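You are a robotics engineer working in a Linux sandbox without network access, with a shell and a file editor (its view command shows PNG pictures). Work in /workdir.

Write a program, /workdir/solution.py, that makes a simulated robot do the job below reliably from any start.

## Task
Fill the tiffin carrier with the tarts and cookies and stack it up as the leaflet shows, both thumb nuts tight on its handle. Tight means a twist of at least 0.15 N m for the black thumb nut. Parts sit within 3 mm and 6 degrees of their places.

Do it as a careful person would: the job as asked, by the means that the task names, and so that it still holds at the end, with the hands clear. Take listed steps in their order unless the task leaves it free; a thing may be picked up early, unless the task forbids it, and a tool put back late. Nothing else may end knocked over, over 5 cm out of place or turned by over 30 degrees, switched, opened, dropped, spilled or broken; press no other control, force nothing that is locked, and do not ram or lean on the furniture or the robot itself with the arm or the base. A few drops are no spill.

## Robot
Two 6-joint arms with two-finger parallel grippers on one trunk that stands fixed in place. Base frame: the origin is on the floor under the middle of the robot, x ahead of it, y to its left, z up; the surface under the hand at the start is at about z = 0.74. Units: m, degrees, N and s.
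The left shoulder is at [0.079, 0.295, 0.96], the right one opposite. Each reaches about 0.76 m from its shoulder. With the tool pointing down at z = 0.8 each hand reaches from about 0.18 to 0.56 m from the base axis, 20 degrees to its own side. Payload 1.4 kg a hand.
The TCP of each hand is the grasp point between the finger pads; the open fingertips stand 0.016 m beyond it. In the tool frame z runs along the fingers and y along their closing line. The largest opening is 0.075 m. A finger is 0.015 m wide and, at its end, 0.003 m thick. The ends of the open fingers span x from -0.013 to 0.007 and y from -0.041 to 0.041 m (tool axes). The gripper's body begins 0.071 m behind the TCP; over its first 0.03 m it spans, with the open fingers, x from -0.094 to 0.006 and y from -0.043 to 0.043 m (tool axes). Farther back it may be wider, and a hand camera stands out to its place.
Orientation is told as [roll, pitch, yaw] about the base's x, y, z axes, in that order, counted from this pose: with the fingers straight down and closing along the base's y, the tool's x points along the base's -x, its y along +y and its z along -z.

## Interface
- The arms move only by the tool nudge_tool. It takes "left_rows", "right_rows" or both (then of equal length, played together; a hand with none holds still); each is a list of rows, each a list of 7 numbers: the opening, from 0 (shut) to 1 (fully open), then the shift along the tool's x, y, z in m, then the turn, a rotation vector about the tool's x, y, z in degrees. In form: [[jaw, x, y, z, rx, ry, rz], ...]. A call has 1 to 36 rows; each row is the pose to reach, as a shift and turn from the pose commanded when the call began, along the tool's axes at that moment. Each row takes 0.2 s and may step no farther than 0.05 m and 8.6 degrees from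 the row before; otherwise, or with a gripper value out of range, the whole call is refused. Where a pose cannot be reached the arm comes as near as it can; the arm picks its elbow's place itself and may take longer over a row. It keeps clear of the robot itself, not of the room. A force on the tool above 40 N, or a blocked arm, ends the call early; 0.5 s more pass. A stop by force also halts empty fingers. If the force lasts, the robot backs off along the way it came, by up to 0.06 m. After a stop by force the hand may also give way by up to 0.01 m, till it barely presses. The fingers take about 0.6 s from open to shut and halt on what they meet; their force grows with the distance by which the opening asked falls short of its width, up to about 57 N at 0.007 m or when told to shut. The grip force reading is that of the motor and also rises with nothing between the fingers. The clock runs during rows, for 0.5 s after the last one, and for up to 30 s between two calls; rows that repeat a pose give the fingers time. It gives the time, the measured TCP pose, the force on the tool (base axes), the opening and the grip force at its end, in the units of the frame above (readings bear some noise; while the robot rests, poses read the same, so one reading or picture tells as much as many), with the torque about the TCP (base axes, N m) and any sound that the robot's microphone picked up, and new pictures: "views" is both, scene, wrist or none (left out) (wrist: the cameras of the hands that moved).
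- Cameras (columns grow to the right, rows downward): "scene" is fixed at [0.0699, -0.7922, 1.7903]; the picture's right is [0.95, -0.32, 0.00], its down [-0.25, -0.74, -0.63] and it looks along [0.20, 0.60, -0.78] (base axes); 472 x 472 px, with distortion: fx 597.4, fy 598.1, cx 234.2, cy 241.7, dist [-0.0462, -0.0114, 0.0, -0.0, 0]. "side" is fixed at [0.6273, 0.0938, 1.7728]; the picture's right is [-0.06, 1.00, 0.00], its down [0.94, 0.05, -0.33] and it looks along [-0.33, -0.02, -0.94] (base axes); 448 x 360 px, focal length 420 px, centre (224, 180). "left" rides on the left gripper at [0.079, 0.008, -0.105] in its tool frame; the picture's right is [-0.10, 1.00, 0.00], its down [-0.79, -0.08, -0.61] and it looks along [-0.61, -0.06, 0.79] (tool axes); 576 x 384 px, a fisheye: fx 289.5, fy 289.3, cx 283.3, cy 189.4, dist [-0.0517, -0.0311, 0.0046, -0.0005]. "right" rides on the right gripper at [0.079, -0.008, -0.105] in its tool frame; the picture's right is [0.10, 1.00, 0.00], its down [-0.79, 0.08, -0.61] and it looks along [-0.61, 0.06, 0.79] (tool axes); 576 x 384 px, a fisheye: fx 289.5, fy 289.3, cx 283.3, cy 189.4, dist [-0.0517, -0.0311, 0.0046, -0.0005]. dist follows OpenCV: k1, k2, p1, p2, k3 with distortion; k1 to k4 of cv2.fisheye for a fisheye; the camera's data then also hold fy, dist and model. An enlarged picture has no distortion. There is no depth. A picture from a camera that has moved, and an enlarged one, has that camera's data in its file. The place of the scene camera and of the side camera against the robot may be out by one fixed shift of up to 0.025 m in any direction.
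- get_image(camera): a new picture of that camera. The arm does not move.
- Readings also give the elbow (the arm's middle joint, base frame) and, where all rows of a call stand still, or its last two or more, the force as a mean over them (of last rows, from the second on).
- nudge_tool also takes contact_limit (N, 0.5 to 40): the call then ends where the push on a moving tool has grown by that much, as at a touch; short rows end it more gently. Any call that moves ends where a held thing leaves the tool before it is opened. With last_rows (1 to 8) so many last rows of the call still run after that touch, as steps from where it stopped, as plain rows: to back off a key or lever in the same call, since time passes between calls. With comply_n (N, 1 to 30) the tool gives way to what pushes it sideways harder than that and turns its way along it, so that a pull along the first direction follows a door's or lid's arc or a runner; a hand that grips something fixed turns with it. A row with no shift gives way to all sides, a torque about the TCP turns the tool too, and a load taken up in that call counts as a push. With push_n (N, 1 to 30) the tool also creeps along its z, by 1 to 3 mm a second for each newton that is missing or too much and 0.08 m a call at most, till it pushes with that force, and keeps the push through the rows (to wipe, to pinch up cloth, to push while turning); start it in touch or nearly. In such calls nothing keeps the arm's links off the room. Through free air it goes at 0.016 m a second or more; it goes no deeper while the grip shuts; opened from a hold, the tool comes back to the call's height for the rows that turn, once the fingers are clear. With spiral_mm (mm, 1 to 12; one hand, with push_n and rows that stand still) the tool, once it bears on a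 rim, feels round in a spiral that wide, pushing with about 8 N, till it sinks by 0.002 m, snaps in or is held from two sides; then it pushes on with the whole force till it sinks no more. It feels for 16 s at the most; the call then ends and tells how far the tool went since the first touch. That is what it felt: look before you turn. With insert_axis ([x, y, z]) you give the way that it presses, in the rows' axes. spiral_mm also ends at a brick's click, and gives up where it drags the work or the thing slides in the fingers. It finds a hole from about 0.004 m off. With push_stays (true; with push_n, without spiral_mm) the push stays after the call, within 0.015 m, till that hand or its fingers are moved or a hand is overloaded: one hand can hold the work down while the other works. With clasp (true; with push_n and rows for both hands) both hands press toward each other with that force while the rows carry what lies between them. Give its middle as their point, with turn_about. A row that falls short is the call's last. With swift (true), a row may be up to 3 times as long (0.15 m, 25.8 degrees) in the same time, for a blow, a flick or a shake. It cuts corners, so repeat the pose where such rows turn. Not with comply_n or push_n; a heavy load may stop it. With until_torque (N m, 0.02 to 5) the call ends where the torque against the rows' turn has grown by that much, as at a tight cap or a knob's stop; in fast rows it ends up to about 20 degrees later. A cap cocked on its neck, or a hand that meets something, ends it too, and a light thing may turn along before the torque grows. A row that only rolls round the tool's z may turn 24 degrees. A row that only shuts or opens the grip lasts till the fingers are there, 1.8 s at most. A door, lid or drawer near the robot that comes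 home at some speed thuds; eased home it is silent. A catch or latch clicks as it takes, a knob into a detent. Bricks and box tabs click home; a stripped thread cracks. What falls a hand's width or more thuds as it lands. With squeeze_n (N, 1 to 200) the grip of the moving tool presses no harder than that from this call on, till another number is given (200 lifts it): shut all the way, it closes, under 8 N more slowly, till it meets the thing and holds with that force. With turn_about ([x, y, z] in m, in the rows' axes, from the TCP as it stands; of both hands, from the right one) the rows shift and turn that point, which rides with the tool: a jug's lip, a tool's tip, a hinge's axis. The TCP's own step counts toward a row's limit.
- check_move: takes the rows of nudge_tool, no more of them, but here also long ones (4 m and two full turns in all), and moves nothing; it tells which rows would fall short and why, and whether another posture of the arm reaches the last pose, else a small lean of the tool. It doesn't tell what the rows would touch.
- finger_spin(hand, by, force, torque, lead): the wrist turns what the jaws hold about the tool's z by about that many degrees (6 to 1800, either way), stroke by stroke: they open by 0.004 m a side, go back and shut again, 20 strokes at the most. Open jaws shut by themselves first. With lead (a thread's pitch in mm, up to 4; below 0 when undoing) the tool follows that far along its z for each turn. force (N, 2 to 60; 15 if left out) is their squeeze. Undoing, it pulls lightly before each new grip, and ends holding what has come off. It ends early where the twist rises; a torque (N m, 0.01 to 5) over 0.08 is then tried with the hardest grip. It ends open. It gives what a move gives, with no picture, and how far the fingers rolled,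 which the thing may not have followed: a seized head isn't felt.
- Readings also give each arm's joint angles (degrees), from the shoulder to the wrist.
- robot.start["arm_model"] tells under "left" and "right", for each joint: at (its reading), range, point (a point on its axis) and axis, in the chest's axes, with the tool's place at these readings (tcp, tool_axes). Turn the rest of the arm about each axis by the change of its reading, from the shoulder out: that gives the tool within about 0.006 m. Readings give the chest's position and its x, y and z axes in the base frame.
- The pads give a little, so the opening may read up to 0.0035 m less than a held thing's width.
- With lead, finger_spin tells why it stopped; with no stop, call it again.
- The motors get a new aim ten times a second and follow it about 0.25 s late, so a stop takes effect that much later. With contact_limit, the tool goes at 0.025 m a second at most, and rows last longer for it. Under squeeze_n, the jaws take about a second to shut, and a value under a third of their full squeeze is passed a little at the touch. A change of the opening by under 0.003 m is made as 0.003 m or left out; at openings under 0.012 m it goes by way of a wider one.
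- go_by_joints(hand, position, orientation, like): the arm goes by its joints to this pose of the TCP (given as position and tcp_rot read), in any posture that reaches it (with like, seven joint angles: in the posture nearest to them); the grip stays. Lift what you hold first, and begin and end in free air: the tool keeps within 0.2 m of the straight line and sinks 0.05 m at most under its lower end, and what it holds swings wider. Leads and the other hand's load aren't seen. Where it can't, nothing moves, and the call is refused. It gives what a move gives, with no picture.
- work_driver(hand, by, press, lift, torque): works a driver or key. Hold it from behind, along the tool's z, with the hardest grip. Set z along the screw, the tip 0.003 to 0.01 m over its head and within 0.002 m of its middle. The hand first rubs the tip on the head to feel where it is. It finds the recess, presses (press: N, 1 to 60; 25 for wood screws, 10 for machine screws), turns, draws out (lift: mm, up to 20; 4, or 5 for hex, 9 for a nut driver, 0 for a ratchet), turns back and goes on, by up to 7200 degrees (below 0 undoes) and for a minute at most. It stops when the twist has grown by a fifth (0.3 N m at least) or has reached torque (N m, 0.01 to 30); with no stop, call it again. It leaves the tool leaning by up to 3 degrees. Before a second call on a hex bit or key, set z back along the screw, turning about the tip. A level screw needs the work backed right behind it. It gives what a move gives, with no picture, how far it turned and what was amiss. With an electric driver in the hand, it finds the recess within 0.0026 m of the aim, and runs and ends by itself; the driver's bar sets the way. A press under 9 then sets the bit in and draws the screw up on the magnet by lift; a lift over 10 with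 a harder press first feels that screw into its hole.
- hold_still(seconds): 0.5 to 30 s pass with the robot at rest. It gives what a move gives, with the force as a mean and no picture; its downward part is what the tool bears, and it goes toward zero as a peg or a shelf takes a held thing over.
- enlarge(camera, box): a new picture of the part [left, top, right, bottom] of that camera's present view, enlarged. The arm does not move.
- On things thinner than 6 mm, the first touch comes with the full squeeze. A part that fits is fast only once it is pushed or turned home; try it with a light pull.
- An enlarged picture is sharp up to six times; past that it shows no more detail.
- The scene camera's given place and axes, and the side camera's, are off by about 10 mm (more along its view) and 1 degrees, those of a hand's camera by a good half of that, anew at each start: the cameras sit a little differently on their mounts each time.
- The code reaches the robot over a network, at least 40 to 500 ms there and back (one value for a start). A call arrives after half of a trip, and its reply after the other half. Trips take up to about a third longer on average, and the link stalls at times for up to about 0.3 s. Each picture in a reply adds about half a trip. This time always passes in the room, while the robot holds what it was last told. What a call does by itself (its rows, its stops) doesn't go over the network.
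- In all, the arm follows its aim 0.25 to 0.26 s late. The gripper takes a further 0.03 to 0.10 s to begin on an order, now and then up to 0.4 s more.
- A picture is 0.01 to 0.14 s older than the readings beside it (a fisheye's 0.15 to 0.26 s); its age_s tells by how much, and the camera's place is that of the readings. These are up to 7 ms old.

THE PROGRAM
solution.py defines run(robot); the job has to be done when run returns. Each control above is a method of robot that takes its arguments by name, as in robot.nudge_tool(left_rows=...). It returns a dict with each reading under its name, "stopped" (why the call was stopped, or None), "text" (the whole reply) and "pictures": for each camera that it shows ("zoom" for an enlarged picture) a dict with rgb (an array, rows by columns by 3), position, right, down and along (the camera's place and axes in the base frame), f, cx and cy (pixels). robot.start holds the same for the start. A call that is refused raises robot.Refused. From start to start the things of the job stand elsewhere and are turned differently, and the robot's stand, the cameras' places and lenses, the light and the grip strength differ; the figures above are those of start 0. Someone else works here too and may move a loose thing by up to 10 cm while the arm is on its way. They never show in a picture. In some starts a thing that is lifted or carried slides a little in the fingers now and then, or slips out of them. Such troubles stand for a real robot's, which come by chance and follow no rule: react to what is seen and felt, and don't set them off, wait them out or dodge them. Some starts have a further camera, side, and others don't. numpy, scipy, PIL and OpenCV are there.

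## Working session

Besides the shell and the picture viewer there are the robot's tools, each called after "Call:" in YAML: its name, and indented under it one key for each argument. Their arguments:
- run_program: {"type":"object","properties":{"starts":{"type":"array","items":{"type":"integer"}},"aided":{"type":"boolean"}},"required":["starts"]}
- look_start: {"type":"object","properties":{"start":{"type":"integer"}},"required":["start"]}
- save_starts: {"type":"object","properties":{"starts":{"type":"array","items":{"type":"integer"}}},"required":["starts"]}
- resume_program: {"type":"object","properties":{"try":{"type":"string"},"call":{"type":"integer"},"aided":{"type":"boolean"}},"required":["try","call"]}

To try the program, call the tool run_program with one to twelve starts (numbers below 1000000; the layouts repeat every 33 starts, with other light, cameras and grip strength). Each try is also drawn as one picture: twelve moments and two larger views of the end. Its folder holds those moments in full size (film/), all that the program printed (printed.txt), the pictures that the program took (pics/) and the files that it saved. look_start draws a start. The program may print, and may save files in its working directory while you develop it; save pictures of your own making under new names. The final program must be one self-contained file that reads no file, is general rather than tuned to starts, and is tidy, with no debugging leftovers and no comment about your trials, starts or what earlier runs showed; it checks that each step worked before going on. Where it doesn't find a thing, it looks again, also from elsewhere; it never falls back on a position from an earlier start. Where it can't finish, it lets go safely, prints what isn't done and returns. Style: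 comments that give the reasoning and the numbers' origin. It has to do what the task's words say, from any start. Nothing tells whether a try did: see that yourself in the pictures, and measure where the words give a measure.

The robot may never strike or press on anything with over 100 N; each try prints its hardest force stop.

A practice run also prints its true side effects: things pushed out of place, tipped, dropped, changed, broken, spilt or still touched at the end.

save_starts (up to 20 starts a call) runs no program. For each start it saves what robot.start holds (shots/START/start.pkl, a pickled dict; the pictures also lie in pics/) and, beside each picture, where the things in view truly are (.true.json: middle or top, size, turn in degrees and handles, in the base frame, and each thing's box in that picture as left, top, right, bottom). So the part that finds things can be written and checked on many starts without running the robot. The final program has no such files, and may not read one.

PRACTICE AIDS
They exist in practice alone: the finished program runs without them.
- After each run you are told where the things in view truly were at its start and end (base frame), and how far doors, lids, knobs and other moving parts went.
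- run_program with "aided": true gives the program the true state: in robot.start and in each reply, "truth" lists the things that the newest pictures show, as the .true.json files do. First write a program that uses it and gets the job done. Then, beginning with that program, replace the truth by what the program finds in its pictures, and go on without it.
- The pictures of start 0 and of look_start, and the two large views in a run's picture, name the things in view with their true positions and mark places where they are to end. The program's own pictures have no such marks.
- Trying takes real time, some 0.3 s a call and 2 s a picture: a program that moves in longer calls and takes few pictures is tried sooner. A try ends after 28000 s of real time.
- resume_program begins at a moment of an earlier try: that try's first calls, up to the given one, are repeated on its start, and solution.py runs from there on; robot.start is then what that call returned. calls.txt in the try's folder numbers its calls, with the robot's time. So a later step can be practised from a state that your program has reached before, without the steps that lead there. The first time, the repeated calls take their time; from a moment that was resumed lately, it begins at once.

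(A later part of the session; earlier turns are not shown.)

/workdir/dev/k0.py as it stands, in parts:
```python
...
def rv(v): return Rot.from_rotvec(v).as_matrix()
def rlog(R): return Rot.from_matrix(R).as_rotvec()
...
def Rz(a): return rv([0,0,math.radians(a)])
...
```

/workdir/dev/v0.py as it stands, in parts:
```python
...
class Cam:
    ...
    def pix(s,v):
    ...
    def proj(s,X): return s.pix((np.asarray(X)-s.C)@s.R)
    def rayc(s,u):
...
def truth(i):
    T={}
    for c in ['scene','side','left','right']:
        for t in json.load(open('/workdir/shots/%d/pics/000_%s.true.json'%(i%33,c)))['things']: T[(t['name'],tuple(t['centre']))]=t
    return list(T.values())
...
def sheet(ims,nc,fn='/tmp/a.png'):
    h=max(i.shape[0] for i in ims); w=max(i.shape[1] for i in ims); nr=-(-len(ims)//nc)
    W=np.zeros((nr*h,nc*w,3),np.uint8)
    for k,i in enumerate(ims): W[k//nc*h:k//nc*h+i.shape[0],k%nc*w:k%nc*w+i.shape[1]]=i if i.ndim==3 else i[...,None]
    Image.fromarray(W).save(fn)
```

```bash
cd /workdir/dev; cat > /tmp/t.py <<'EOF'
import sys; sys.path.insert(0,'/workdir/dev')
from v0 import *
L=pickle.load(open('/workdir/runs/006_start0/log.pkl','rb'))
print([(i,l['tag']) for i,l in enumerate(L)])
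D={l['tag']:l for l in L}
ims=[]
def rect(l,o,a,b,ra,rb,res,grid=0.01):
    c=Cam(l['pic']); A,B=np.meshgrid(np.arange(*ra,res),np.arange(*rb,res))
    u=c.proj(o+A[...,None]*a+B[...,None]*b).astype(np.float32)
    im=cv2.remap(c.rgb,u[...,0],u[...,1],cv2.INTER_LINEAR)
    im=(255*(im/255.)**0.55).astype(np.uint8)
    for g in np.arange(np.ceil(ra[0]/grid),ra[1]/grid):
        x=int(round((g*grid-ra[0])/res)); im[::4,min(x,im.shape[1]-1)]=(255,0,0) if g==0 else (0,255,255) if g%5==0 else (0,120,0)
    for g in np.arange(np.ceil(rb[0]/grid),rb[1]/grid):
        x=int(round((g*grid-rb[0])/res)); im[min(x,im.shape[0]-1),::4]=(255,0,0) if g==0 else (0,255,255) if g%5==0 else (0,120,0)
    return im
for tag in ['g0_1','g0_0','g90_0','g-90_1']:
    l=D[tag]; a=l['R'][:,1] if tag.startswith('g0') else l['R'][:,0]
    ims.append(rect(l,l['p'],a,l['R'][:,2],(-0.14,0.14),(-0.24,0.04),0.0004))
sheet(ims,2)
EOF
python3 /tmp/t.py
```

```text
[(0, 'scene'), (1, 'scene_base'), (2, 'scene_lid'), (3, 'scene_pink'), (4, 'scene_yellow'), (5, 'scene_handle'), (6, 'scene_past'), (7, 'side'), (8, 'side_base'), (9, 'side_lid'), (10, 'side_pink'), (11, 'side_yellow'), (12, 'side_handle'), (13, 'side_past'), (14, 'g0_1'), (15, 'gz0_1'), (16, 'g0_0.4'), (17, 'gz0_0.4'), (18, 'g0_0'), (19, 'gz0_0'), (20, 'g90_0'), (21, 'gz90_0'), (22, 'g90_1'), (23, 'gz90_1'), (24, 'g-90_1'), (25, 'gz-90_1'), (26, 'jaw1'), (27, 'zjaw1'), (28, 'jaw0.7'), (29, 'zjaw0.7'), (30, 'jaw0.4'), (31, 'zjaw0.4'), (32, 'jaw0'), (33, 'zjaw0'), (34, 'R0'), (35, 'R0side'), (36, 'R0cash'), (37, 'R0pine'), (38, 'R1'), (39, 'R1side'), (40, 'R1cash'), (41, 'R1pine'), (42, 'R1nut'), (43, 'R2'), (44, 'R2choc'), (45, 'R2cash'), (46, 'R3'), (47, 'R3nut'), (48, 'R3pine'), (49, 'R3handle'), (50, 'L0'), (51, 'L0pink'), (52, 'L0eye'), (53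, 'L1'), (54, 'L1lid'), (55, 'L1eye'), (56, 'L2'), (57, 'L2lid'), (58, 'L2eye'), (59, 'L3'), (60, 'L3yellow'), (61, 'L4'), (62, 'L4base'), (63, 'L4rod0'), (64, 'L4rod1'), (65, 'L5'), (66, 'L5base'), (67, 'L5rod0'), (68, 'L5rod1')]
```

View /tmp/a.png

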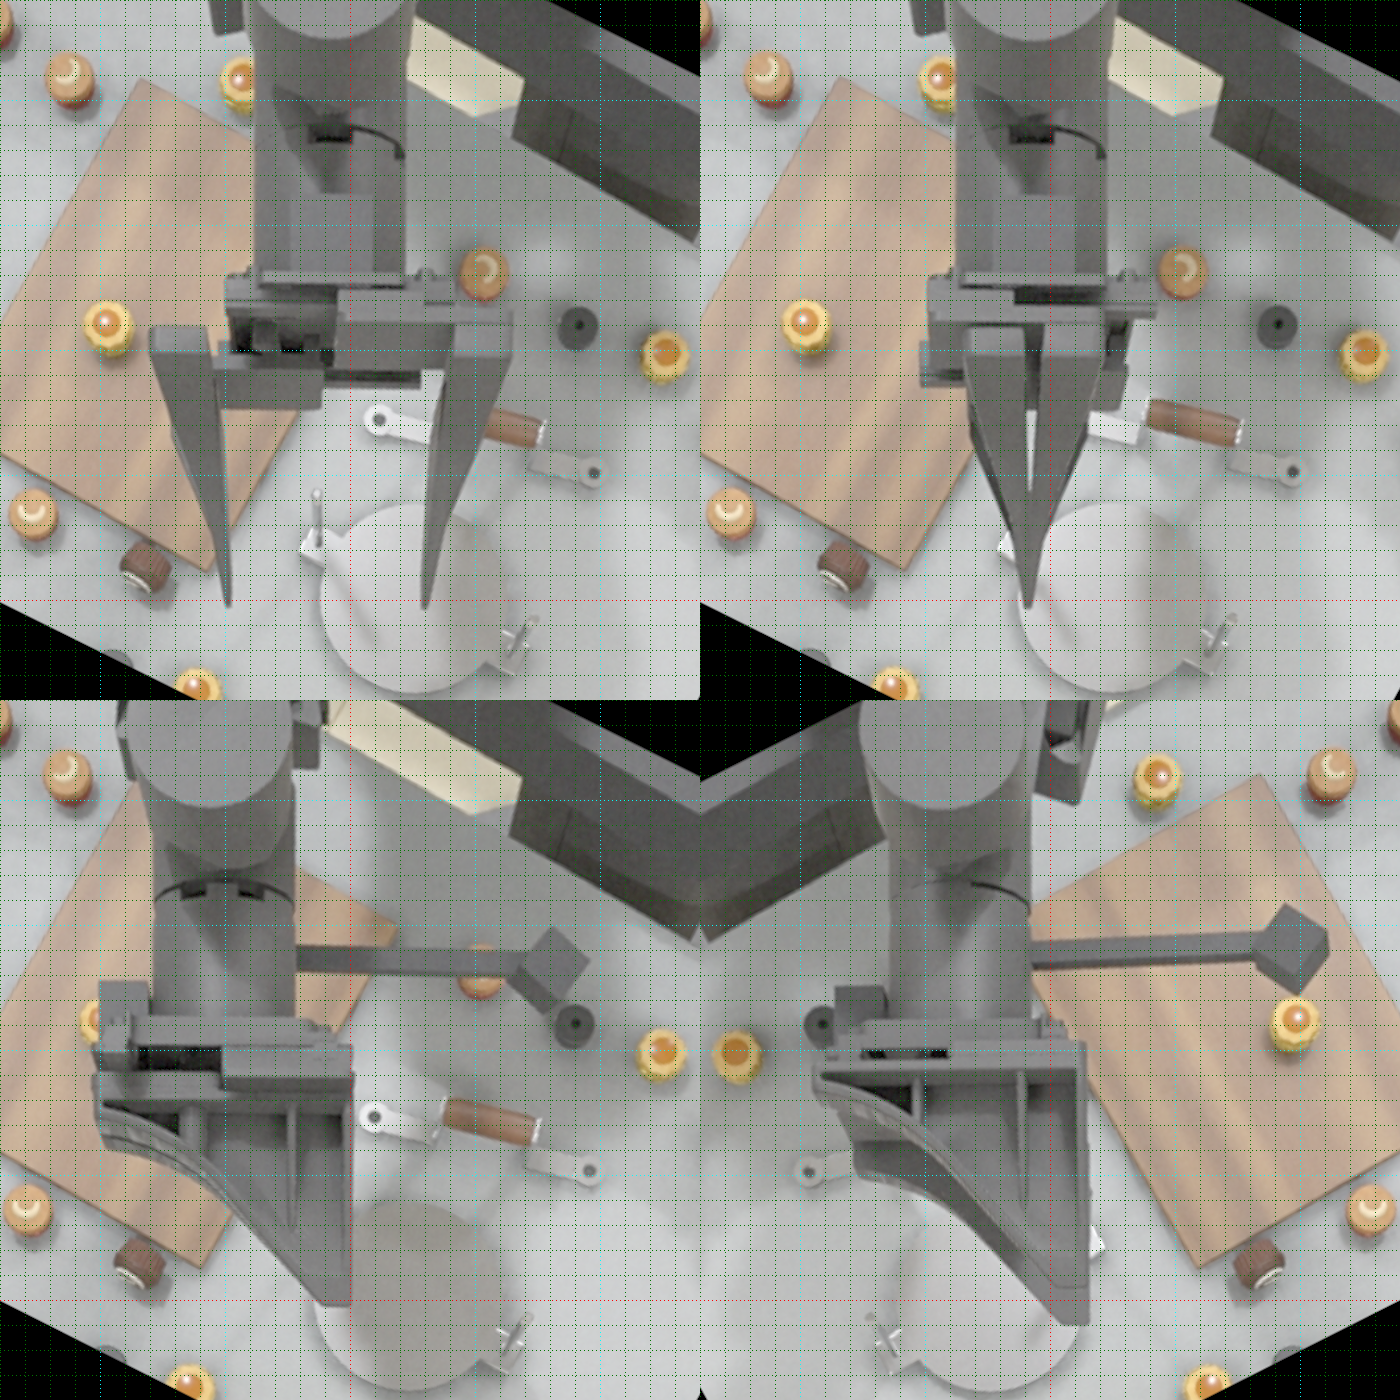

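```bash
cd /workdir/dev; cat > /tmp/t.py <<'EOF'
import sys; sys.path.insert(0,'/workdir/dev')
from v0 import *
L=pickle.load(open('/workdir/runs/006_start0/log.pkl','rb'))
sheet([L[i]['pic']['rgb'] for i in [51,52,54,57,62,64]],3)
sheet([cv2.resize(L[i]['pic']['rgb'],(432,432),interpolation=cv2.INTER_AREA) for i in [35,36,37,42,44,49,29,33]],4,'/tmp/b.png')
EOF
python3 /tmp/t.py
```

```text
(no output)
```

View /tmp/a.png

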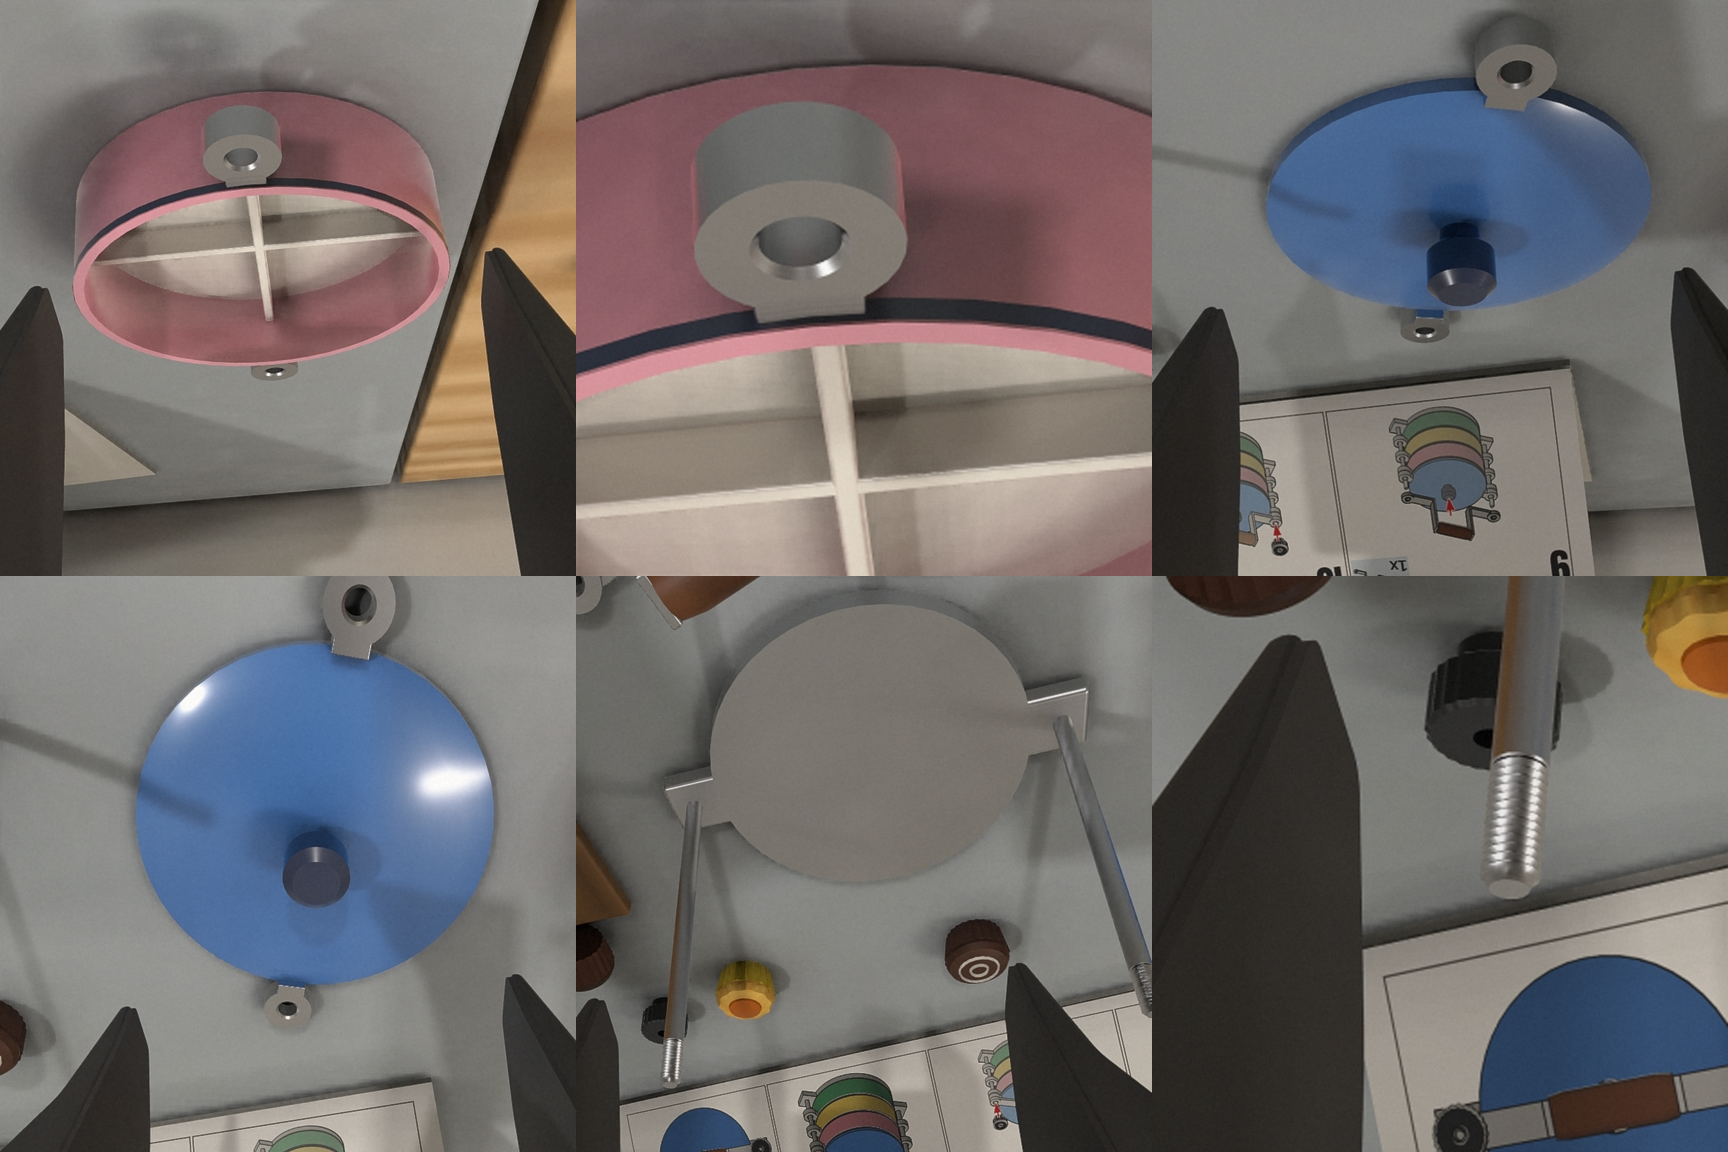

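View /tmp/b.png

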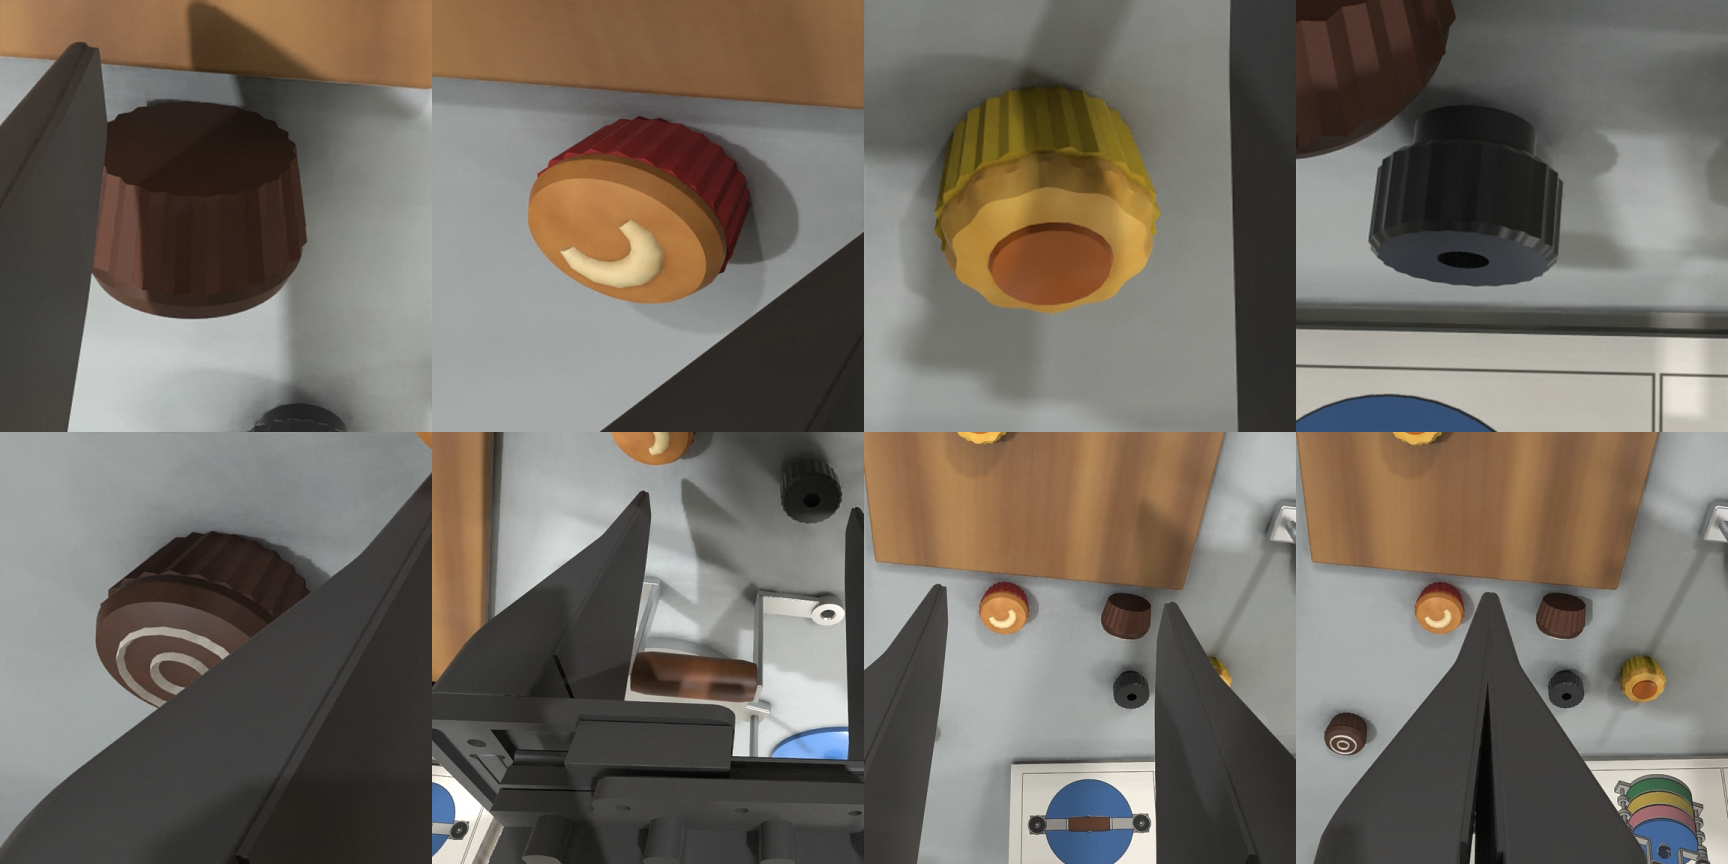

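```bash
cd /workdir/dev; cat > g0.py <<'EOF'
# offline geometry + pose bundle
from v0 import *
import scipy.sparse as sp
G=dict(R=55,H=30,Ri=52,zf=2.5,band=3,td=2,zd=16,e=65,re=9.5,ze0=18,ze1=28,rh=4.2,
 lR=55,lH=4,lze1=8,kr=9,kz0=12,kz1=22,kz2=24,kr2=7,ks=5,lre=9.5,lrh=4.2,
 bR=55,bH=6,bw=10,bl=75,blH=6,rr=3,rH=126,rt=112,
 p0=12,p1=14.3,pc=14,pr=13.5,pz=18,pr2=12.3,pz2=20,
 nr=11,nH=16,nz=6,nc=7.5,nh=3,
 hre=9,hez=5,hrh=4.2,hx=27,ht=2,hw=6,hH=50,hgz=44,hgr=8,hft=3)
def ring(x,z,r,n=48):
    a=np.arange(n)*2*np.pi/n+.01; c,s=np.cos(a),np.sin(a)
    return np.stack([x+r*c,r*s,z+0*a],1),np.stack([-s,c,0*a],1)
def seg(a,b,n=8):
    a,b=np.array(a,float),np.array(b,float); t=(np.arange(n)+.5)/n
    return a+t[:,None]*(b-a),np.tile((b-a)/np.linalg.norm(b-a),(n,1))
def sil(C,x,z0,r0,z1,r1,n=6):
    d=C[:2]-[x,0]; D=np.hypot(*d); k=(r1-r0)/(z1-z0)
    a=np.arccos(np.clip((r0+k*(C[2]-z0))/D,-1,1)); b=np.arctan2(d[1],d[0]); o=[]
    for t in(b+a,b-a):
        u=np.array([np.cos(t),np.sin(t)]); o.append(seg([x+r0*u[0],r0*u[1],z0],[x+r1*u[0],r1*u[1],z1],n))
    return o
def model(kind,g,C):
    E=[];S=[]
    def cyl(x,z0,z1,r0,r1=None,n=48,ns=6,bot=True,top=True,ri=0):
        r1=r0 if r1 is None else r1
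        if bot:E.append(ring(x,z0,r0,n))
        if top:E.append(ring(x,z1,r1,n))
        E.extend(sil(C,x,z0,r0,z1,r1,ns)); S.append(('c',x,z0,z1,r0,r1,ri))
    if kind=='tier':
        cyl(0,0,g['H'],g['R'],n=90,ri=g['Ri']); E.append(ring(0,g['H'],g['Ri'],90)); E.append(ring(0,g['zf'],g['Ri'],60)); S.append(('c',0,0,g['zf'],g['R'],g['R'],0))
        t=g['td']/2
        for s in(-1,1):
            cyl(s*g['e'],g['ze0'],g['ze1'],g['re'],n=24,ns=3); E.append(ring(s*g['e'],g['ze1'],g['rh'],16))
            for k in(-1,1):
                E.append(seg([s*3,k*t,g['zd']],[s*50,k*t,g['zd']])); E.append(seg([k*t,s*3,g['zd']],[k*t,s*50,g['zd']]))
        S.append(('b',[-52,-t,0],[52,t,g['zd']])); S.append(('b',[-t,-52,0],[t,52,g['zd']]))
    if kind=='lid':
        cyl(0,0,g['lH'],g['lR'],n=90); cyl(0,g['kz0'],g['kz1'],g['kr'],n=24,ns=3); cyl(0,g['lH'],g['kz0'],g['ks'],n=16,ns=3,top=False);  E.append(ring(0,g['kz2'],g['kr2'],24)); S.append(('c',0,g['kz1'],g['kz2'],g['kr'],g['kr2'],0))
        for s in(-1,1):
            cyl(s*g['e'],0,g['lze1'],g['lre'],n=24,ns=3); E.append(ring(s*g['e'],g['lze1'],g['lrh'],16))
    if kind=='base':
        cyl(0,0,g['bH'],g['bR'],n=90); S.append(('b',[-g['bl'],-g['bw'],0],[g['bl'],g['bw'],g['blH']]))
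        for s in(-1,1):
            cyl(s*g['e'],g['blH'],g['rH']-1.5,g['rr'],n=8,ns=24,top=False); E.append(ring(s*g['e'],g['rH'],g['rr']-1.2,12)); E.append(ring(s*g['e'],g['rt'],g['rr'],12))
            for z in(0,g['blH']):
                E.append(seg([s*g['bl'],-g['bw'],z],[s*g['bl'],g['bw'],z],5))
                for k in(-1,1): E.append(seg([s*56,k*g['bw'],z],[s*g['bl'],k*g['bw'],z],5))
    if kind=='pastry':
        cyl(0,0,g['pc'],g['p0'],g['p1'],n=24,ns=4); cyl(0,g['pc'],g['pz'],g['pr'],n=24,ns=1,bot=False); E.append(ring(0,g['pz2'],g['pr2'],24)); S.append(('c',0,g['pz'],g['pz2'],g['pr'],g['pr2'],0))
    if kind=='nut':
        cyl(0,0,g['nz'],g['nc'],n=20,ns=3,top=False); cyl(0,g['nz'],g['nH'],g['nr'],n=24,ns=4); E.append(ring(0,g['nH'],g['nh'],12))
    if kind=='handle':
        hx,ht,hw=g['hx'],g['ht'],g['hw']
        for s in(-1,1):
            cyl(s*g['e'],0,g['hez'],g['hre'],n=24,ns=2); E.append(ring(s*g['e'],g['hez'],g['hrh'],16))
            S.append(('b',[min(s*hx,s*(hx+ht)),-hw,0],[max(s*hx,s*(hx+ht)),hw,g['hH']])); S.append(('b',[min(s*hx,s*60),-hw,0],[max(s*hx,s*60),hw,g['hft']]))
            for k in(-1,1):
                for z in(0,g['hft']): E.append(seg([s*(hx+ht),k*hw,z],[s*57,k*hw,z],6))
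                for x in(hx,hx+ht): E.append(seg([s*x,k*hw,4],[s*x,k*hw,g['hH']],6))
            for x in(hx,hx+ht): E.append(seg([s*x,-hw,g['hH']],[s*x,hw,g['hH']],3))
        P=np.array([[0,1,0],[0,0,1],[1,0,0.]]); o=np.array([0,0,g['hgz']])
        for X,T in sil(P@(C-o),0,-hx,g['hgr'],hx,g['hgr'],12): E.append((X@P+o,T@P))
        S.append(('b',[-hx,-g['hgr']*.7,g['hgz']-g['hgr']*.7],[hx,g['hgr']*.7,g['hgz']+g['hgr']*.7]))
    return np.concatenate([e[0] for e in E]),np.concatenate([e[1] for e in E]),S
def hidden(S,X,C):
    d=C-X; d/=np.linalg.norm(d,axis=1)[:,None]
    t=np.r_[np.arange(.6,8,.4),np.arange(8,130,1.)]
    P=X[:,None]+t[None,:,None]*d[:,None]; h=np.zeros(len(X),bool); m=.12
    for s in S:
        if s[0]=='c':
            _,x,z0,z1,r0,r1,ri=s; r=np.hypot(P[...,0]-x,P[...,1]); z=P[...,2]
            h|=((z>z0+m)&(z<z1-m)&(r<r0+(r1-r0)*(z-z0)/(z1-z0)-m)&((r>ri+m)|(ri==0))).any(1)
        else: h|=((P>np.array(s[1])+m)&(P<np.array(s[2])-m)).all(-1).any(1)
    return h
def gripmask(l):
    c=Cam(l['pic']); m=np.zeros(c.rgb.shape[:2],np.uint8)
    if l['cam'] not in('left','right'): return m
    def hull(P):
        P=np.array(P)/1000; Q=(P[:,None,None]*np.linspace(0,1,5)[:,None]+P[None,:,None]*np.linspace(1,0,5)[:,None]).reshape(-1,3)
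        u=np.clip(c.proj(Q@l['R'].T+l['p']),-3000,3000); cv2.fillConvexPoly(m,cv2.convexHull(u.astype(np.int32)),255)
    w=l['w']*500
    for s in(-1,1):
        hull([[x,s*(w+y),z] for x,z,t in[(8,18,5),(-8,18,5),(9,-10,10),(-33,-10,10),(9,-40,22),(-62,-40,22)] for y in(-3,t)])
        hull([[x,s*(w+y),z] for x,z,t in[(9,-40,22),(-62,-40,22),(9,-80,30),(-95,-50,30),(-95,-80,30)] for y in(-3,t)])
    hull([[x,y,z] for x in(8,-95) for y in(-50,50) for z in(-65,-110)])
    return m
def edges(img,u,n,L):
    k=np.arange(-L-1,L+1.01,.5); tg=np.stack([-n[:,1],n[:,0]],1); pr=0
    for o in(-1,0,1):
        P=(u[:,None]+k[None,:,None]*n[:,None]+o*tg[:,None]).astype(np.float32)
        pr=pr+cv2.remap(img,P[...,0],P[...,1],cv2.INTER_CUBIC,borderMode=cv2.BORDER_REPLICATE)/3
    g=np.linalg.norm(pr[:,2:]-pr[:,:-2],axis=-1); k=k[1:-1]
    pk=(g[:,1:-1]>g[:,:-2])&(g[:,1:-1]>=g[:,2:])&(g[:,1:-1]>5)
    sc=np.where(pk,np.minimum(g[:,1:-1],25)*np.exp(-.5*(k[1:-1]/(.5*L))**2),0); j=sc.argmax(1)+1; i=np.arange(len(u))
    a,b,c=g[i,j-1],g[i,j],g[i,j+1]
    return k[j]+.25*(a-c)/np.minimum(a-2*b+c,-1e-6),sc.max(1)>0
def objR(o): return Rz(o['yaw'])
def samples(o,g,c,xy=None):
    R=Rz(o['v'][2]); t=np.array([o['v'][0]/1000,o['v'][1]/1000,o['z']]); C=(c.C-t)@R*1000
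    X,T,S=model(o['kind'],g,C); return X,T,S,C,R,t
def camof(l,d):
    c=Cam(l['pic']); c.R=rv(np.radians(d[:3]))@c.R; c.C=c.C+d[3:]/1000; return c
def world(i):
    O=[]
    for t in truth(i):
        if t['tilt']>2: continue
        O.append(dict(kind='tier' if 'tier' in t['name'] else 'base' if 'base' in t['name'] else 'pastry',v=np.array([t['centre'][0]*1000,t['centre'][1]*1000,t['yaw']]),z=t['foot_top_z'][0],known=True))
    for o in O: o['v0']=o['v'].copy()
    return O
def visible(l,c,O,g):
    m=l.setdefault('mask',gripmask(l)); out=[]
    for k,o in enumerate(O):
        t=np.array([o['v'][0]/1000,o['v'][1]/1000,o['z']]); u=c.proj(t); rad=90*c.f[0]/1000/np.linalg.norm(t-c.C)*2
        if (t-c.C)@c.R[:,2]<0.02 or u.min()<-rad or u.max()>576+rad: continue
        X,T,S,C,R,t=samples(o,g,c); W=X@R.T/1000+t; u=c.proj(W); d=c.proj(W+T@R.T*1e-4)-u; nn=np.linalg.norm(d,axis=1); d/=nn[:,None]+1e-12
        H,Wd=m.shape; ok=(u[:,0]>3)&(u[:,0]<Wd-4)&(u[:,1]>3)&(u[:,1]<H-4)&((W-c.C)@c.R[:,2]>0.5*np.linalg.norm(W-c.C,axis=1))
        i=np.flatnonzero(ok); i=i[m[u[i,1].astype(int),u[i,0].astype(int)]==0]
        if len(i)==0: continue
        i=i[~hidden(S,X[i],C)]
        if len(i): out.append((k,i,u[i],np.stack([-d[i,1],d[i,0]],1)))
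    return out
def coarse(l,O,g,d,span=4,step=.25):
    c=camof(l,d); V=visible(l,c,O,g)
    if not V: return d,0
    u=np.concatenate([v[2] for v in V]); n=np.concatenate([v[3] for v in V]); r=c.rayc(u)
    im=cv2.GaussianBlur(c.rgb.astype(np.float32),(0,0),max(1,c.f[0]/350)); s=max(1,c.f[0]/350)
    gx=cv2.Sobel(im,-1,1,0)/8*s; gy=cv2.Sobel(im,-1,0,1)/8*s; best=(-1,None)
    for a in np.arange(-span,span+.01,step):
      for b in np.arange(-span,span+.01,step):
        Q=rv(np.radians([a,b,0])); v=np.clip(np.round(c.pix(r@Q)).astype(int),0,[im.shape[1]-1,im.shape[0]-1])
        e=np.linalg.norm(gx[v[:,1],v[:,0]]*n[:,:1]+gy[v[:,1],v[:,0]]*n[:,1:],axis=1); sc=np.minimum(e,12).mean()
        if sc>best[0]: best=(sc,Q)
    R=c.R@best[1]; return np.r_[np.degrees(rlog(R@Cam(l['pic']).R.T)),d[3:]],best[0]
def bundle(Ls,O,g,D,free,L,prior=(3,10)):
    names=list(free); keys=list(D); ng=len(names); no=len(O); N=ng+3*no+6*len(keys)
    A=[];B=[];stat={}
    for l in Ls:
        d=D[l['key']]; c=camof(l,d); im=c.rgb.astype(np.float32); ci=ng+3*no+6*keys.index(l['key'])
        rs=[]
        for k,i,u,n in visible(l,c,O,g):
            Lp=L*max(1,(c.f[0]/400)**.7); off,ok=edges(im,u,n,round(Lp)); i,u,n,off=i[ok],u[ok],n[ok],off[ok]
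            if len(i)==0: continue
            o=O[k]
            def f(o,g,c):
                X,T,S,C,R,t=samples(o,g,c); return ((c.proj(X[i]@R.T/1000+t)-u)*n).sum(1)
            J=np.zeros((len(i),N)); h=1e-3
            for j,nm in enumerate(names):
                if nm in USE[o['kind']]: J[:,j]=f(o,{**g,nm:g[nm]+h},c)/h
            for j in range(3): J[:,ng+3*k+j]=f({**o,'v':o['v']+h*np.eye(3)[j]},g,c)/h
            for j in range(6): J[:,ci+j]=f(o,g,camof(l,d+h*np.eye(6)[j]))/h
            w=1/np.sqrt(1+(off/(.3*Lp))**2)/max(1,(c.f[0]/400)**.5)
            A.append(sp.csr_matrix(J*w[:,None])); B.append(off*w); rs.append(off)
        stat[l['tag']]=(sum(map(len,rs)),np.median(np.abs(np.concatenate(rs))) if rs else 0)
    A=sp.vstack(A); B=np.concatenate(B); H=(A.T@A).toarray()*4; b=A.T@B*4
    H[range(ng),range(ng)]+=1/2**2
    for k,o in enumerate(O):
        s=np.array([.3,.3,.3]) if o.get('known') else np.array([50,50,50.]); j=ng+3*k+np.arange(3); H[j,j]+=1/s**2; b[j]+=(o['v0']-o['v'])/s**2
    for k,key in enumerate(keys):
        s=np.repeat(prior,3); j=ng+3*no+6*k+np.arange(6); H[j,j]+=1/s**2; b[j]-=D[key]/s**2
    x=np.linalg.solve(H,b); sd=np.sqrt(np.diag(np.linalg.inv(H)))
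    for j,nm in enumerate(names): g[nm]+=x[j]
    for k,o in enumerate(O): o['v']=o['v']+x[ng+3*k:ng+3*k+3]
    for k,key in enumerate(keys): D[key]=D[key]+x[ng+3*no+6*k:][:6]
    return stat,{key:sd[ng+3*no+6*k:][:6] for k,key in enumerate(keys)}
class Spy(dict):
    def __getitem__(s,k): s.used.add(k); return dict.__getitem__(s,k)
USE={}
for kind in['tier','lid','base','pastry','nut','handle']:
    s=Spy(G); s.used=set(); model(kind,s,np.array([100,50,200.])); USE[kind]=s.used
def overlay(l,O,g,d,sc=1):
    c=camof(l,d); im=cv2.resize(c.rgb,None,fx=sc,fy=sc,interpolation=cv2.INTER_CUBIC)
    for k,i,u,n in visible(l,c,O,g):
        for a in u: cv2.circle(im,tuple(np.round(((a+.5)*sc-.5)*16).astype(int)),14,(0,255,0),-1,cv2.LINE_AA,4)
    return im
def load(run):
    L=pickle.load(open('/workdir/runs/%s/log.pkl'%run,'rb'))
    for l in L: l['key']=l['cam'] if l['cam'] in('scene','side') else (l['cam'],)+tuple(l['q'])
    return L
EOF
cat > /tmp/t.py <<'EOF'
import sys; sys.path.insert(0,'/workdir/dev')
from g0 import *
L=load('005_start0'); O=world(0); g=dict(G); D={}
L=[l for l in L if 'dist' in l['pic']]
for l in L:
    D[l['key']],s=coarse(l,O,g,np.zeros(6))
for Lp in[6,5,4,3,3,2,2]: st,sd=bundle(L,O,g,D,[],Lp)
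np.set_printoptions(suppress=True,linewidth=200,precision=2)
for l in L:
    d=D[l['key']]; print(l['tag'],st[l['tag']][0],round(st[l['tag']][1],2),'tool',l['R'].T@d[:3],l['R'].T@d[3:],'world',d,'sd',sd[l['key']][[1,5]])
pickle.dump((O,D),open('/tmp/b5.pkl','wb'))
EOF
time python3 /tmp/t.py
```

```text
L0 1814 0.51 tool [-0.84 -3.08 -0.63] [ 1.18 -2.95  4.79] world [ 0.85 -3.08  0.62 -1.17 -2.94 -4.8 ] sd [0.03 0.14]
L1 1669 0.64 tool [-0.5  -1.91 -0.47] [-4.49 -0.52  2.02] world [ 0.63 -1.91  0.27  3.54 -0.51 -3.43] sd [0.04 0.13]
L2 1134 0.55 tool [-0.73 -2.83 -0.58] [ 1.26 -2.63  4.93] world [ 0.74 -2.83  0.58 -1.24 -2.64 -4.94] sd [0.05 0.18]
L3 961 0.45 tool [-0.55 -3.33 -0.6 ] [ 2.8  -0.29  6.98] world [ 0.44 -3.33  0.68 -1.58 -0.29 -7.35] sd [0.05 0.16]
L4 598 0.46 tool [-0.5  -2.22 -0.77] [-1.7  -0.59  2.69] world [ 0.2  -2.22  0.9   2.53 -0.59 -1.94] sd [0.08 0.22]
L5 222 0.39 tool [-0.41 -3.15 -0.58] [ 1.59 -0.27  2.93] world [ 0.07 -3.15  0.71  0.06 -0.28 -3.34] sd [0.29 0.57]
L6 1006 0.65 tool [ 0.15 -1.55 -0.04] [-2.61 -5.03  0.49] world [ 0.98 -1.21  0.04  5.4  -1.73 -0.5 ] sd [0.04 0.12]
L7 1318 0.61 tool [-1.59 -1.19 -0.78] [-3.13  1.13  1.03] world [ 0.29 -1.97  0.78  3.02 -1.39 -1.04] sd [0.04 0.11]
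L8 970 0.57 tool [-3.78  0.89 -1.05] [-4.14 -6.11 -0.99] world [ 0.91 -3.78  1.05 -6.1  -4.16  1.  ] sd [0.04 0.12]
L9 1081 0.58 tool [ 0.37 -2.03 -0.53] [-5.43  2.1   2.95] world [-1.35 -1.55  0.53  5.76 -0.96 -2.92] sd [0.05 0.12]
L10 962 0.58 tool [-0.29 -3.19 -0.51] [-0.01 -1.07  5.51] world [-1.46 -2.84  0.57  0.69 -1.65 -5.32] sd [0.04 0.17]
L11 1355 0.65 tool [ 0.62 -1.94  0.18] [-4.82 -4.85  1.86] world [-0.63 -1.94 -0.19  4.82 -4.87 -1.84] sd [0.04 0.12]
L12 1808 0.53 tool [-0.82 -2.86 -0.69] [ 0.2  -2.64  3.59] world [ 0.82 -2.86  0.67 -0.17 -2.59 -3.62] sd [0.03 0.14]
R0 1710 0.46 tool [-0.31 -0.65 -0.14] [-0.53  5.38  2.35] world [ 0.31 -0.65  0.15  0.52  5.36 -2.39] sd [0.03 0.16]
R1 1835 0.45 tool [-0.4  -1.08 -0.32] [-0.47  6.03  2.97] world [ 0.48 -1.08  0.18 -0.53  6.03 -2.97] sd [0.03 0.17]
R2 956 0.56 tool [-0.52 -0.44 -0.45] [0.3  5.22 2.16] world [ 0.52 -0.44  0.45 -0.29  5.23 -2.13] sd [0.05 0.23]
R3 455 0.47 tool [-0.74 -0.17 -0.63] [-0.72  4.61  1.89] world [ 0.48 -0.18  0.85  1.33  4.62 -1.5 ] sd [0.06 0.27]
R4 257 0.53 tool [-0.33 -1.44 -0.68] [4.78 4.15 0.87] world [-0.04 -1.45  0.74 -3.73  4.15 -3.12] sd [0.27 0.79]
R5 1292 0.39 tool [-0.12 -0.21 -0.2 ] [-1.68  4.86  1.52] world [ 0.23 -0.06  0.2  -2.22  4.64 -1.53] sd [0.04 0.18]
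R6 702 0.45 tool [-0.71 -0.54 -0.51] [1.74 4.79 2.35] world [ 0.14 -0.88  0.52  2.09  4.64 -2.37] sd [0.05 0.13]
R7 621 0.46 tool [-0.24  0.36 -0.02] [-2.99  3.97  0.76] world [-0.36  0.24  0.02 -3.95  3.02 -0.74] sd [0.05 0.17]
R8 1831 0.41 tool [-0.09 -0.18 -0.34] [-0.06  4.63  3.04] world [ 0.08 -0.16  0.35 -1.56  4.45 -2.9 ] sd [0.02 0.12]
R9 1749 0.46 tool [-0.32 -0.6  -0.47] [-0.38  5.84  2.04] world [ 0.32 -0.59  0.47  0.34  5.85 -2.04] sd [0.03 0.16]
real	0m11.816s
user	0m12.566s
sys	0m0.124s
```

```bash
cd /workdir/dev; cat > /tmp/t.py <<'EOF'
import sys; sys.path.insert(0,'/workdir/dev')
from g0 import *
L=load('005_start0'); O,D=pickle.load(open('/tmp/b5.pkl','rb'))
T={l['tag']:l for l in L}
def hit(tag,u,z): l=T[tag]; return camof(l,D[l['key']]).hit(np.array(u,float),z)
print('lid',hit('L2lid',[922-576,88],.748),hit('L2lid',[921-576,356],.748))
print('handle',hit('L11handle',[1037-576,638-384],.745),hit('L11handle',[793-576,741-384],.745))
print('nut',hit('L11handle',[921-576,460-384],.756),hit('R4',[367,826-768],.756))
EOF
python3 /tmp/t.py
```

```text
lid [0.42526235 0.23190578 0.748     ] [0.55219575 0.20000282 0.748     ]
handle [0.32487162 0.11115575 0.745     ] [ 0.36086695 -0.02066601  0.745     ]
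nut [0.25673709 0.0598514  0.756     ] [ 0.569117   -0.08073627  0.756     ]
```

```bash
cd /workdir/dev; cat > /tmp/t.py <<'EOF'
import sys; sys.path.insert(0,'/workdir/dev')
from g0 import *
np.set_printoptions(suppress=True,linewidth=200,precision=2)
L5=load('005_start0'); O,D=pickle.load(open('/tmp/b5.pkl','rb')); g=dict(G)
for l in L5: l['tag']='a'+l['tag']
for kind,v in[('lid',[489,216,-14]),('handle',[343,45,-75]),('nut',[256.7,59.8,0]),('nut',[569,-80.7,0])]:
    O.append(dict(kind=kind,v=np.array(v,float),v0=np.array(v,float),z=.74))
for Lp in[5,4,3,3]: st,sd=bundle(L5,O,g,D,[],Lp)
L6=load('006_start0'); L6=[l for i,l in enumerate(L6) if i<14 or i>=50 or i in(26,27,34,35,36,37,46,47,48,49)]
for l in L6:
    if l['key'] not in D:
        d0={'left':[.5,-2.5,.6,0,-2,-3],'right':[.3,-.5,.3,0,5,-2]}.get(l['cam'],[0]*6)
        D[l['key']],s=coarse(l,O,g,np.array(d0,float),span=2.5); print(l['tag'],D[l['key']],s)
L=L5+L6
for Lp in[6,5,4,3]: st,sd=bundle(L,O,g,D,[],Lp,prior=(3,15))
for Lp in[5,5,4,4,3,3,3,2,2]: st,sd=bundle(L,O,g,D,[k for k in g if k not in('R',)],Lp,prior=(3,15))
print({k:round(float(v),2) for k,v in g.items()})
print([(o['kind'],o['v'].round(1)) for o in O[-4:]])
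print({k:(v[0],round(float(v[1]),2)) for k,v in st.items()})
pickle.dump((O,D,g),open('/tmp/b6.pkl','wb'))
T={l['tag']:l for l in L}
sheet([overlay(T[t],O,g,D[T[t]['key']]) for t in['L0pink','L1lid','L4base','scene_handle','R3handle','scene_past']],3)
EOF
time python3 /tmp/t.py
```

```text
scene [-0.11  0.45  0.32  0.    0.    0.  ] 8.318238689694894
side [ 0.72 -0.21 -0.25  0.    0.    0.  ] 10.356593417360425
jaw1 [ 0.49 -0.48  0.46  0.    5.   -2.  ] 10.911943578597143
R0 [-0.06 -0.78 -0.02  0.    5.   -2.  ] 10.022483196864949
R3 [-0.34 -0.53 -0.17  0.    5.   -2.  ] 10.359055432403693
L0 [ 0.78 -3.06  1.25  0.   -2.   -3.  ] 10.113638554225151
L1 [ 0.28 -3.73  0.32  0.   -2.   -3.  ] 8.207997023955949
L2 [-0.01 -1.95  0.11  0.   -2.   -3.  ] 8.818089969384722
L3 [ 0.1  -2.71  0.27  0.   -2.   -3.  ] 8.817708913777228
L4 [-0.95 -3.07 -1.3   0.   -2.   -3.  ] 7.482213086764592
L5 [-0.83 -1.81 -1.46  0.   -2.   -3.  ] 7.881934910124536
{'R': 55.0, 'H': 29.27, 'Ri': 52.15, 'zf': 3.82, 'band': 3.0, 'td': 2.83, 'zd': 13.01, 'e': 65.18, 're': 8.91, 'ze0': 20.6, 'ze1': 27.94, 'rh': 3.55, 'lR': 55.32, 'lH': 3.71, 'lze1': 7.13, 'kr': 9.66, 'kz0': 14.04, 'kz1': 24.12, 'kz2': 24.22, 'kr2': 9.78, 'ks': 4.12, 'lre': 9.04, 'lrh': 3.44, 'bR': 55.51, 'bH': 7.62, 'bw': 10.22, 'bl': 73.74, 'blH': 6.58, 'rr': 2.79, 'rH': 124.32, 'rt': 110.31, 'p0': 12.74, 'p1': 14.72, 'pc': 13.26, 'pr': 13.0, 'pz': 17.34, 'pr2': 12.99, 'pz2': 17.35, 'nr': 11.43, 'nH': 16.67, 'nz': 5.45, 'nc': 7.98, 'nh': 2.94, 'hre': 8.96, 'hez': 5.16, 'hrh': 3.47, 'hx': 27.92, 'ht': 0.06, 'hw': 6.87, 'hH': 53.73, 'hgz': 46.63, 'hgr': 8.11, 'hft': 2.99}
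[('lid', array([487.8, 213.9, -14.6])), ('handle', array([339.7,  42. , -73.8])), ('nut', array([255.4,  54.6,   0.3])), ('nut', array([564.4, -83. ,  -0.8]))]
{'aL0': (2474, 0.23), 'aL1': (2249, 0.24), 'aL2': (1703, 0.36), 'aL2pink': (361, 0.43), 'aL2lid': (394, 0.33), 'aL3': (1399, 0.24), 'aL4': (924, 0.28), 'aL4pink': (414, 0.33), 'aL5': (325, 0.19), 'aL6': (1370, 0.2), 'aL7': (1999, 0.45), 'aL8': (1426, 0.23), 'aL9': (1684, 0.49), 'aL9base': (1233, 0.54), 'aL10': (1413, 0.24), 'aL11': (1950, 0.27), 'aL11handle': (656, 0.42), 'aL12': (2470, 0.23), 'aR0': (2440, 0.25), 'aR1': (2481, 0.24), 'aR2': (1525, 0.25), 'aR3': (680, 0.2), 'aR4': (397, 0.24), 'aR5': (1674, 0.27), 'aR6': (814, 0.17), 'aR7': (924, 0.27), 'aR8': (2340, 0.25), 'aR9': (2471, 0.25), 'scene': (2524, 0.47), 'scene_base': (335, 2.34), 'scene_lid': (217, 2.68), 'scene_pink': (197, 1.19), 'scene_yellow': (137, 3.03), 'scene_handle': (349, 1.16), 'scene_past': (138, 1.05), 'side': (3252, 0.37), 'side_base': (442, 0.53), 'side_lid': (309, 0.35), 'side_pink': (411, 0.57), 'side_yellow': (440, 0.46), 'side_handle': (378, 0.62), 'side_past': (139, 1.02), 'jaw1': (1904, 0.28), 'zjaw1': (230, 0.5), 'R0': (853, 0.34), 'R0side': (11, 1.13), 'R0cash': (85, 0.71), 'R0pine': (80, 2.41), 'R3': (1210, 0.3), 'R3nut': (52, 1.26), 'R3pine': (62, 1.82), 'R3handle': (218, 0.55), 'L0': (1316, 0.39), 'L0pink': (397, 0.43), 'L0eye': (138, 0.85), 'L1': (1408, 0.34), 'L1lid': (299, 0.77), 'L1eye': (61, 2.32), 'L2': (1394, 0.26), 'L2lid': (311, 0.43), 'L2eye': (45, 1.39), 'L3': (1962, 0.46), 'L3yellow': (384, 1.02), 'L4': (1364, 0.67), 'L4base': (421, 0.83), 'L4rod0': (34, 1.42), 'L4rod1': (108, 2.0), 'L5': (1193, 0.69), 'L5base': (363, 1.04), 'L5rod0': (107, 1.18), 'L5rod1': (72, 1.44)}
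real	1m1.296s
user	1m3.052s
sys	0m0.188s
```

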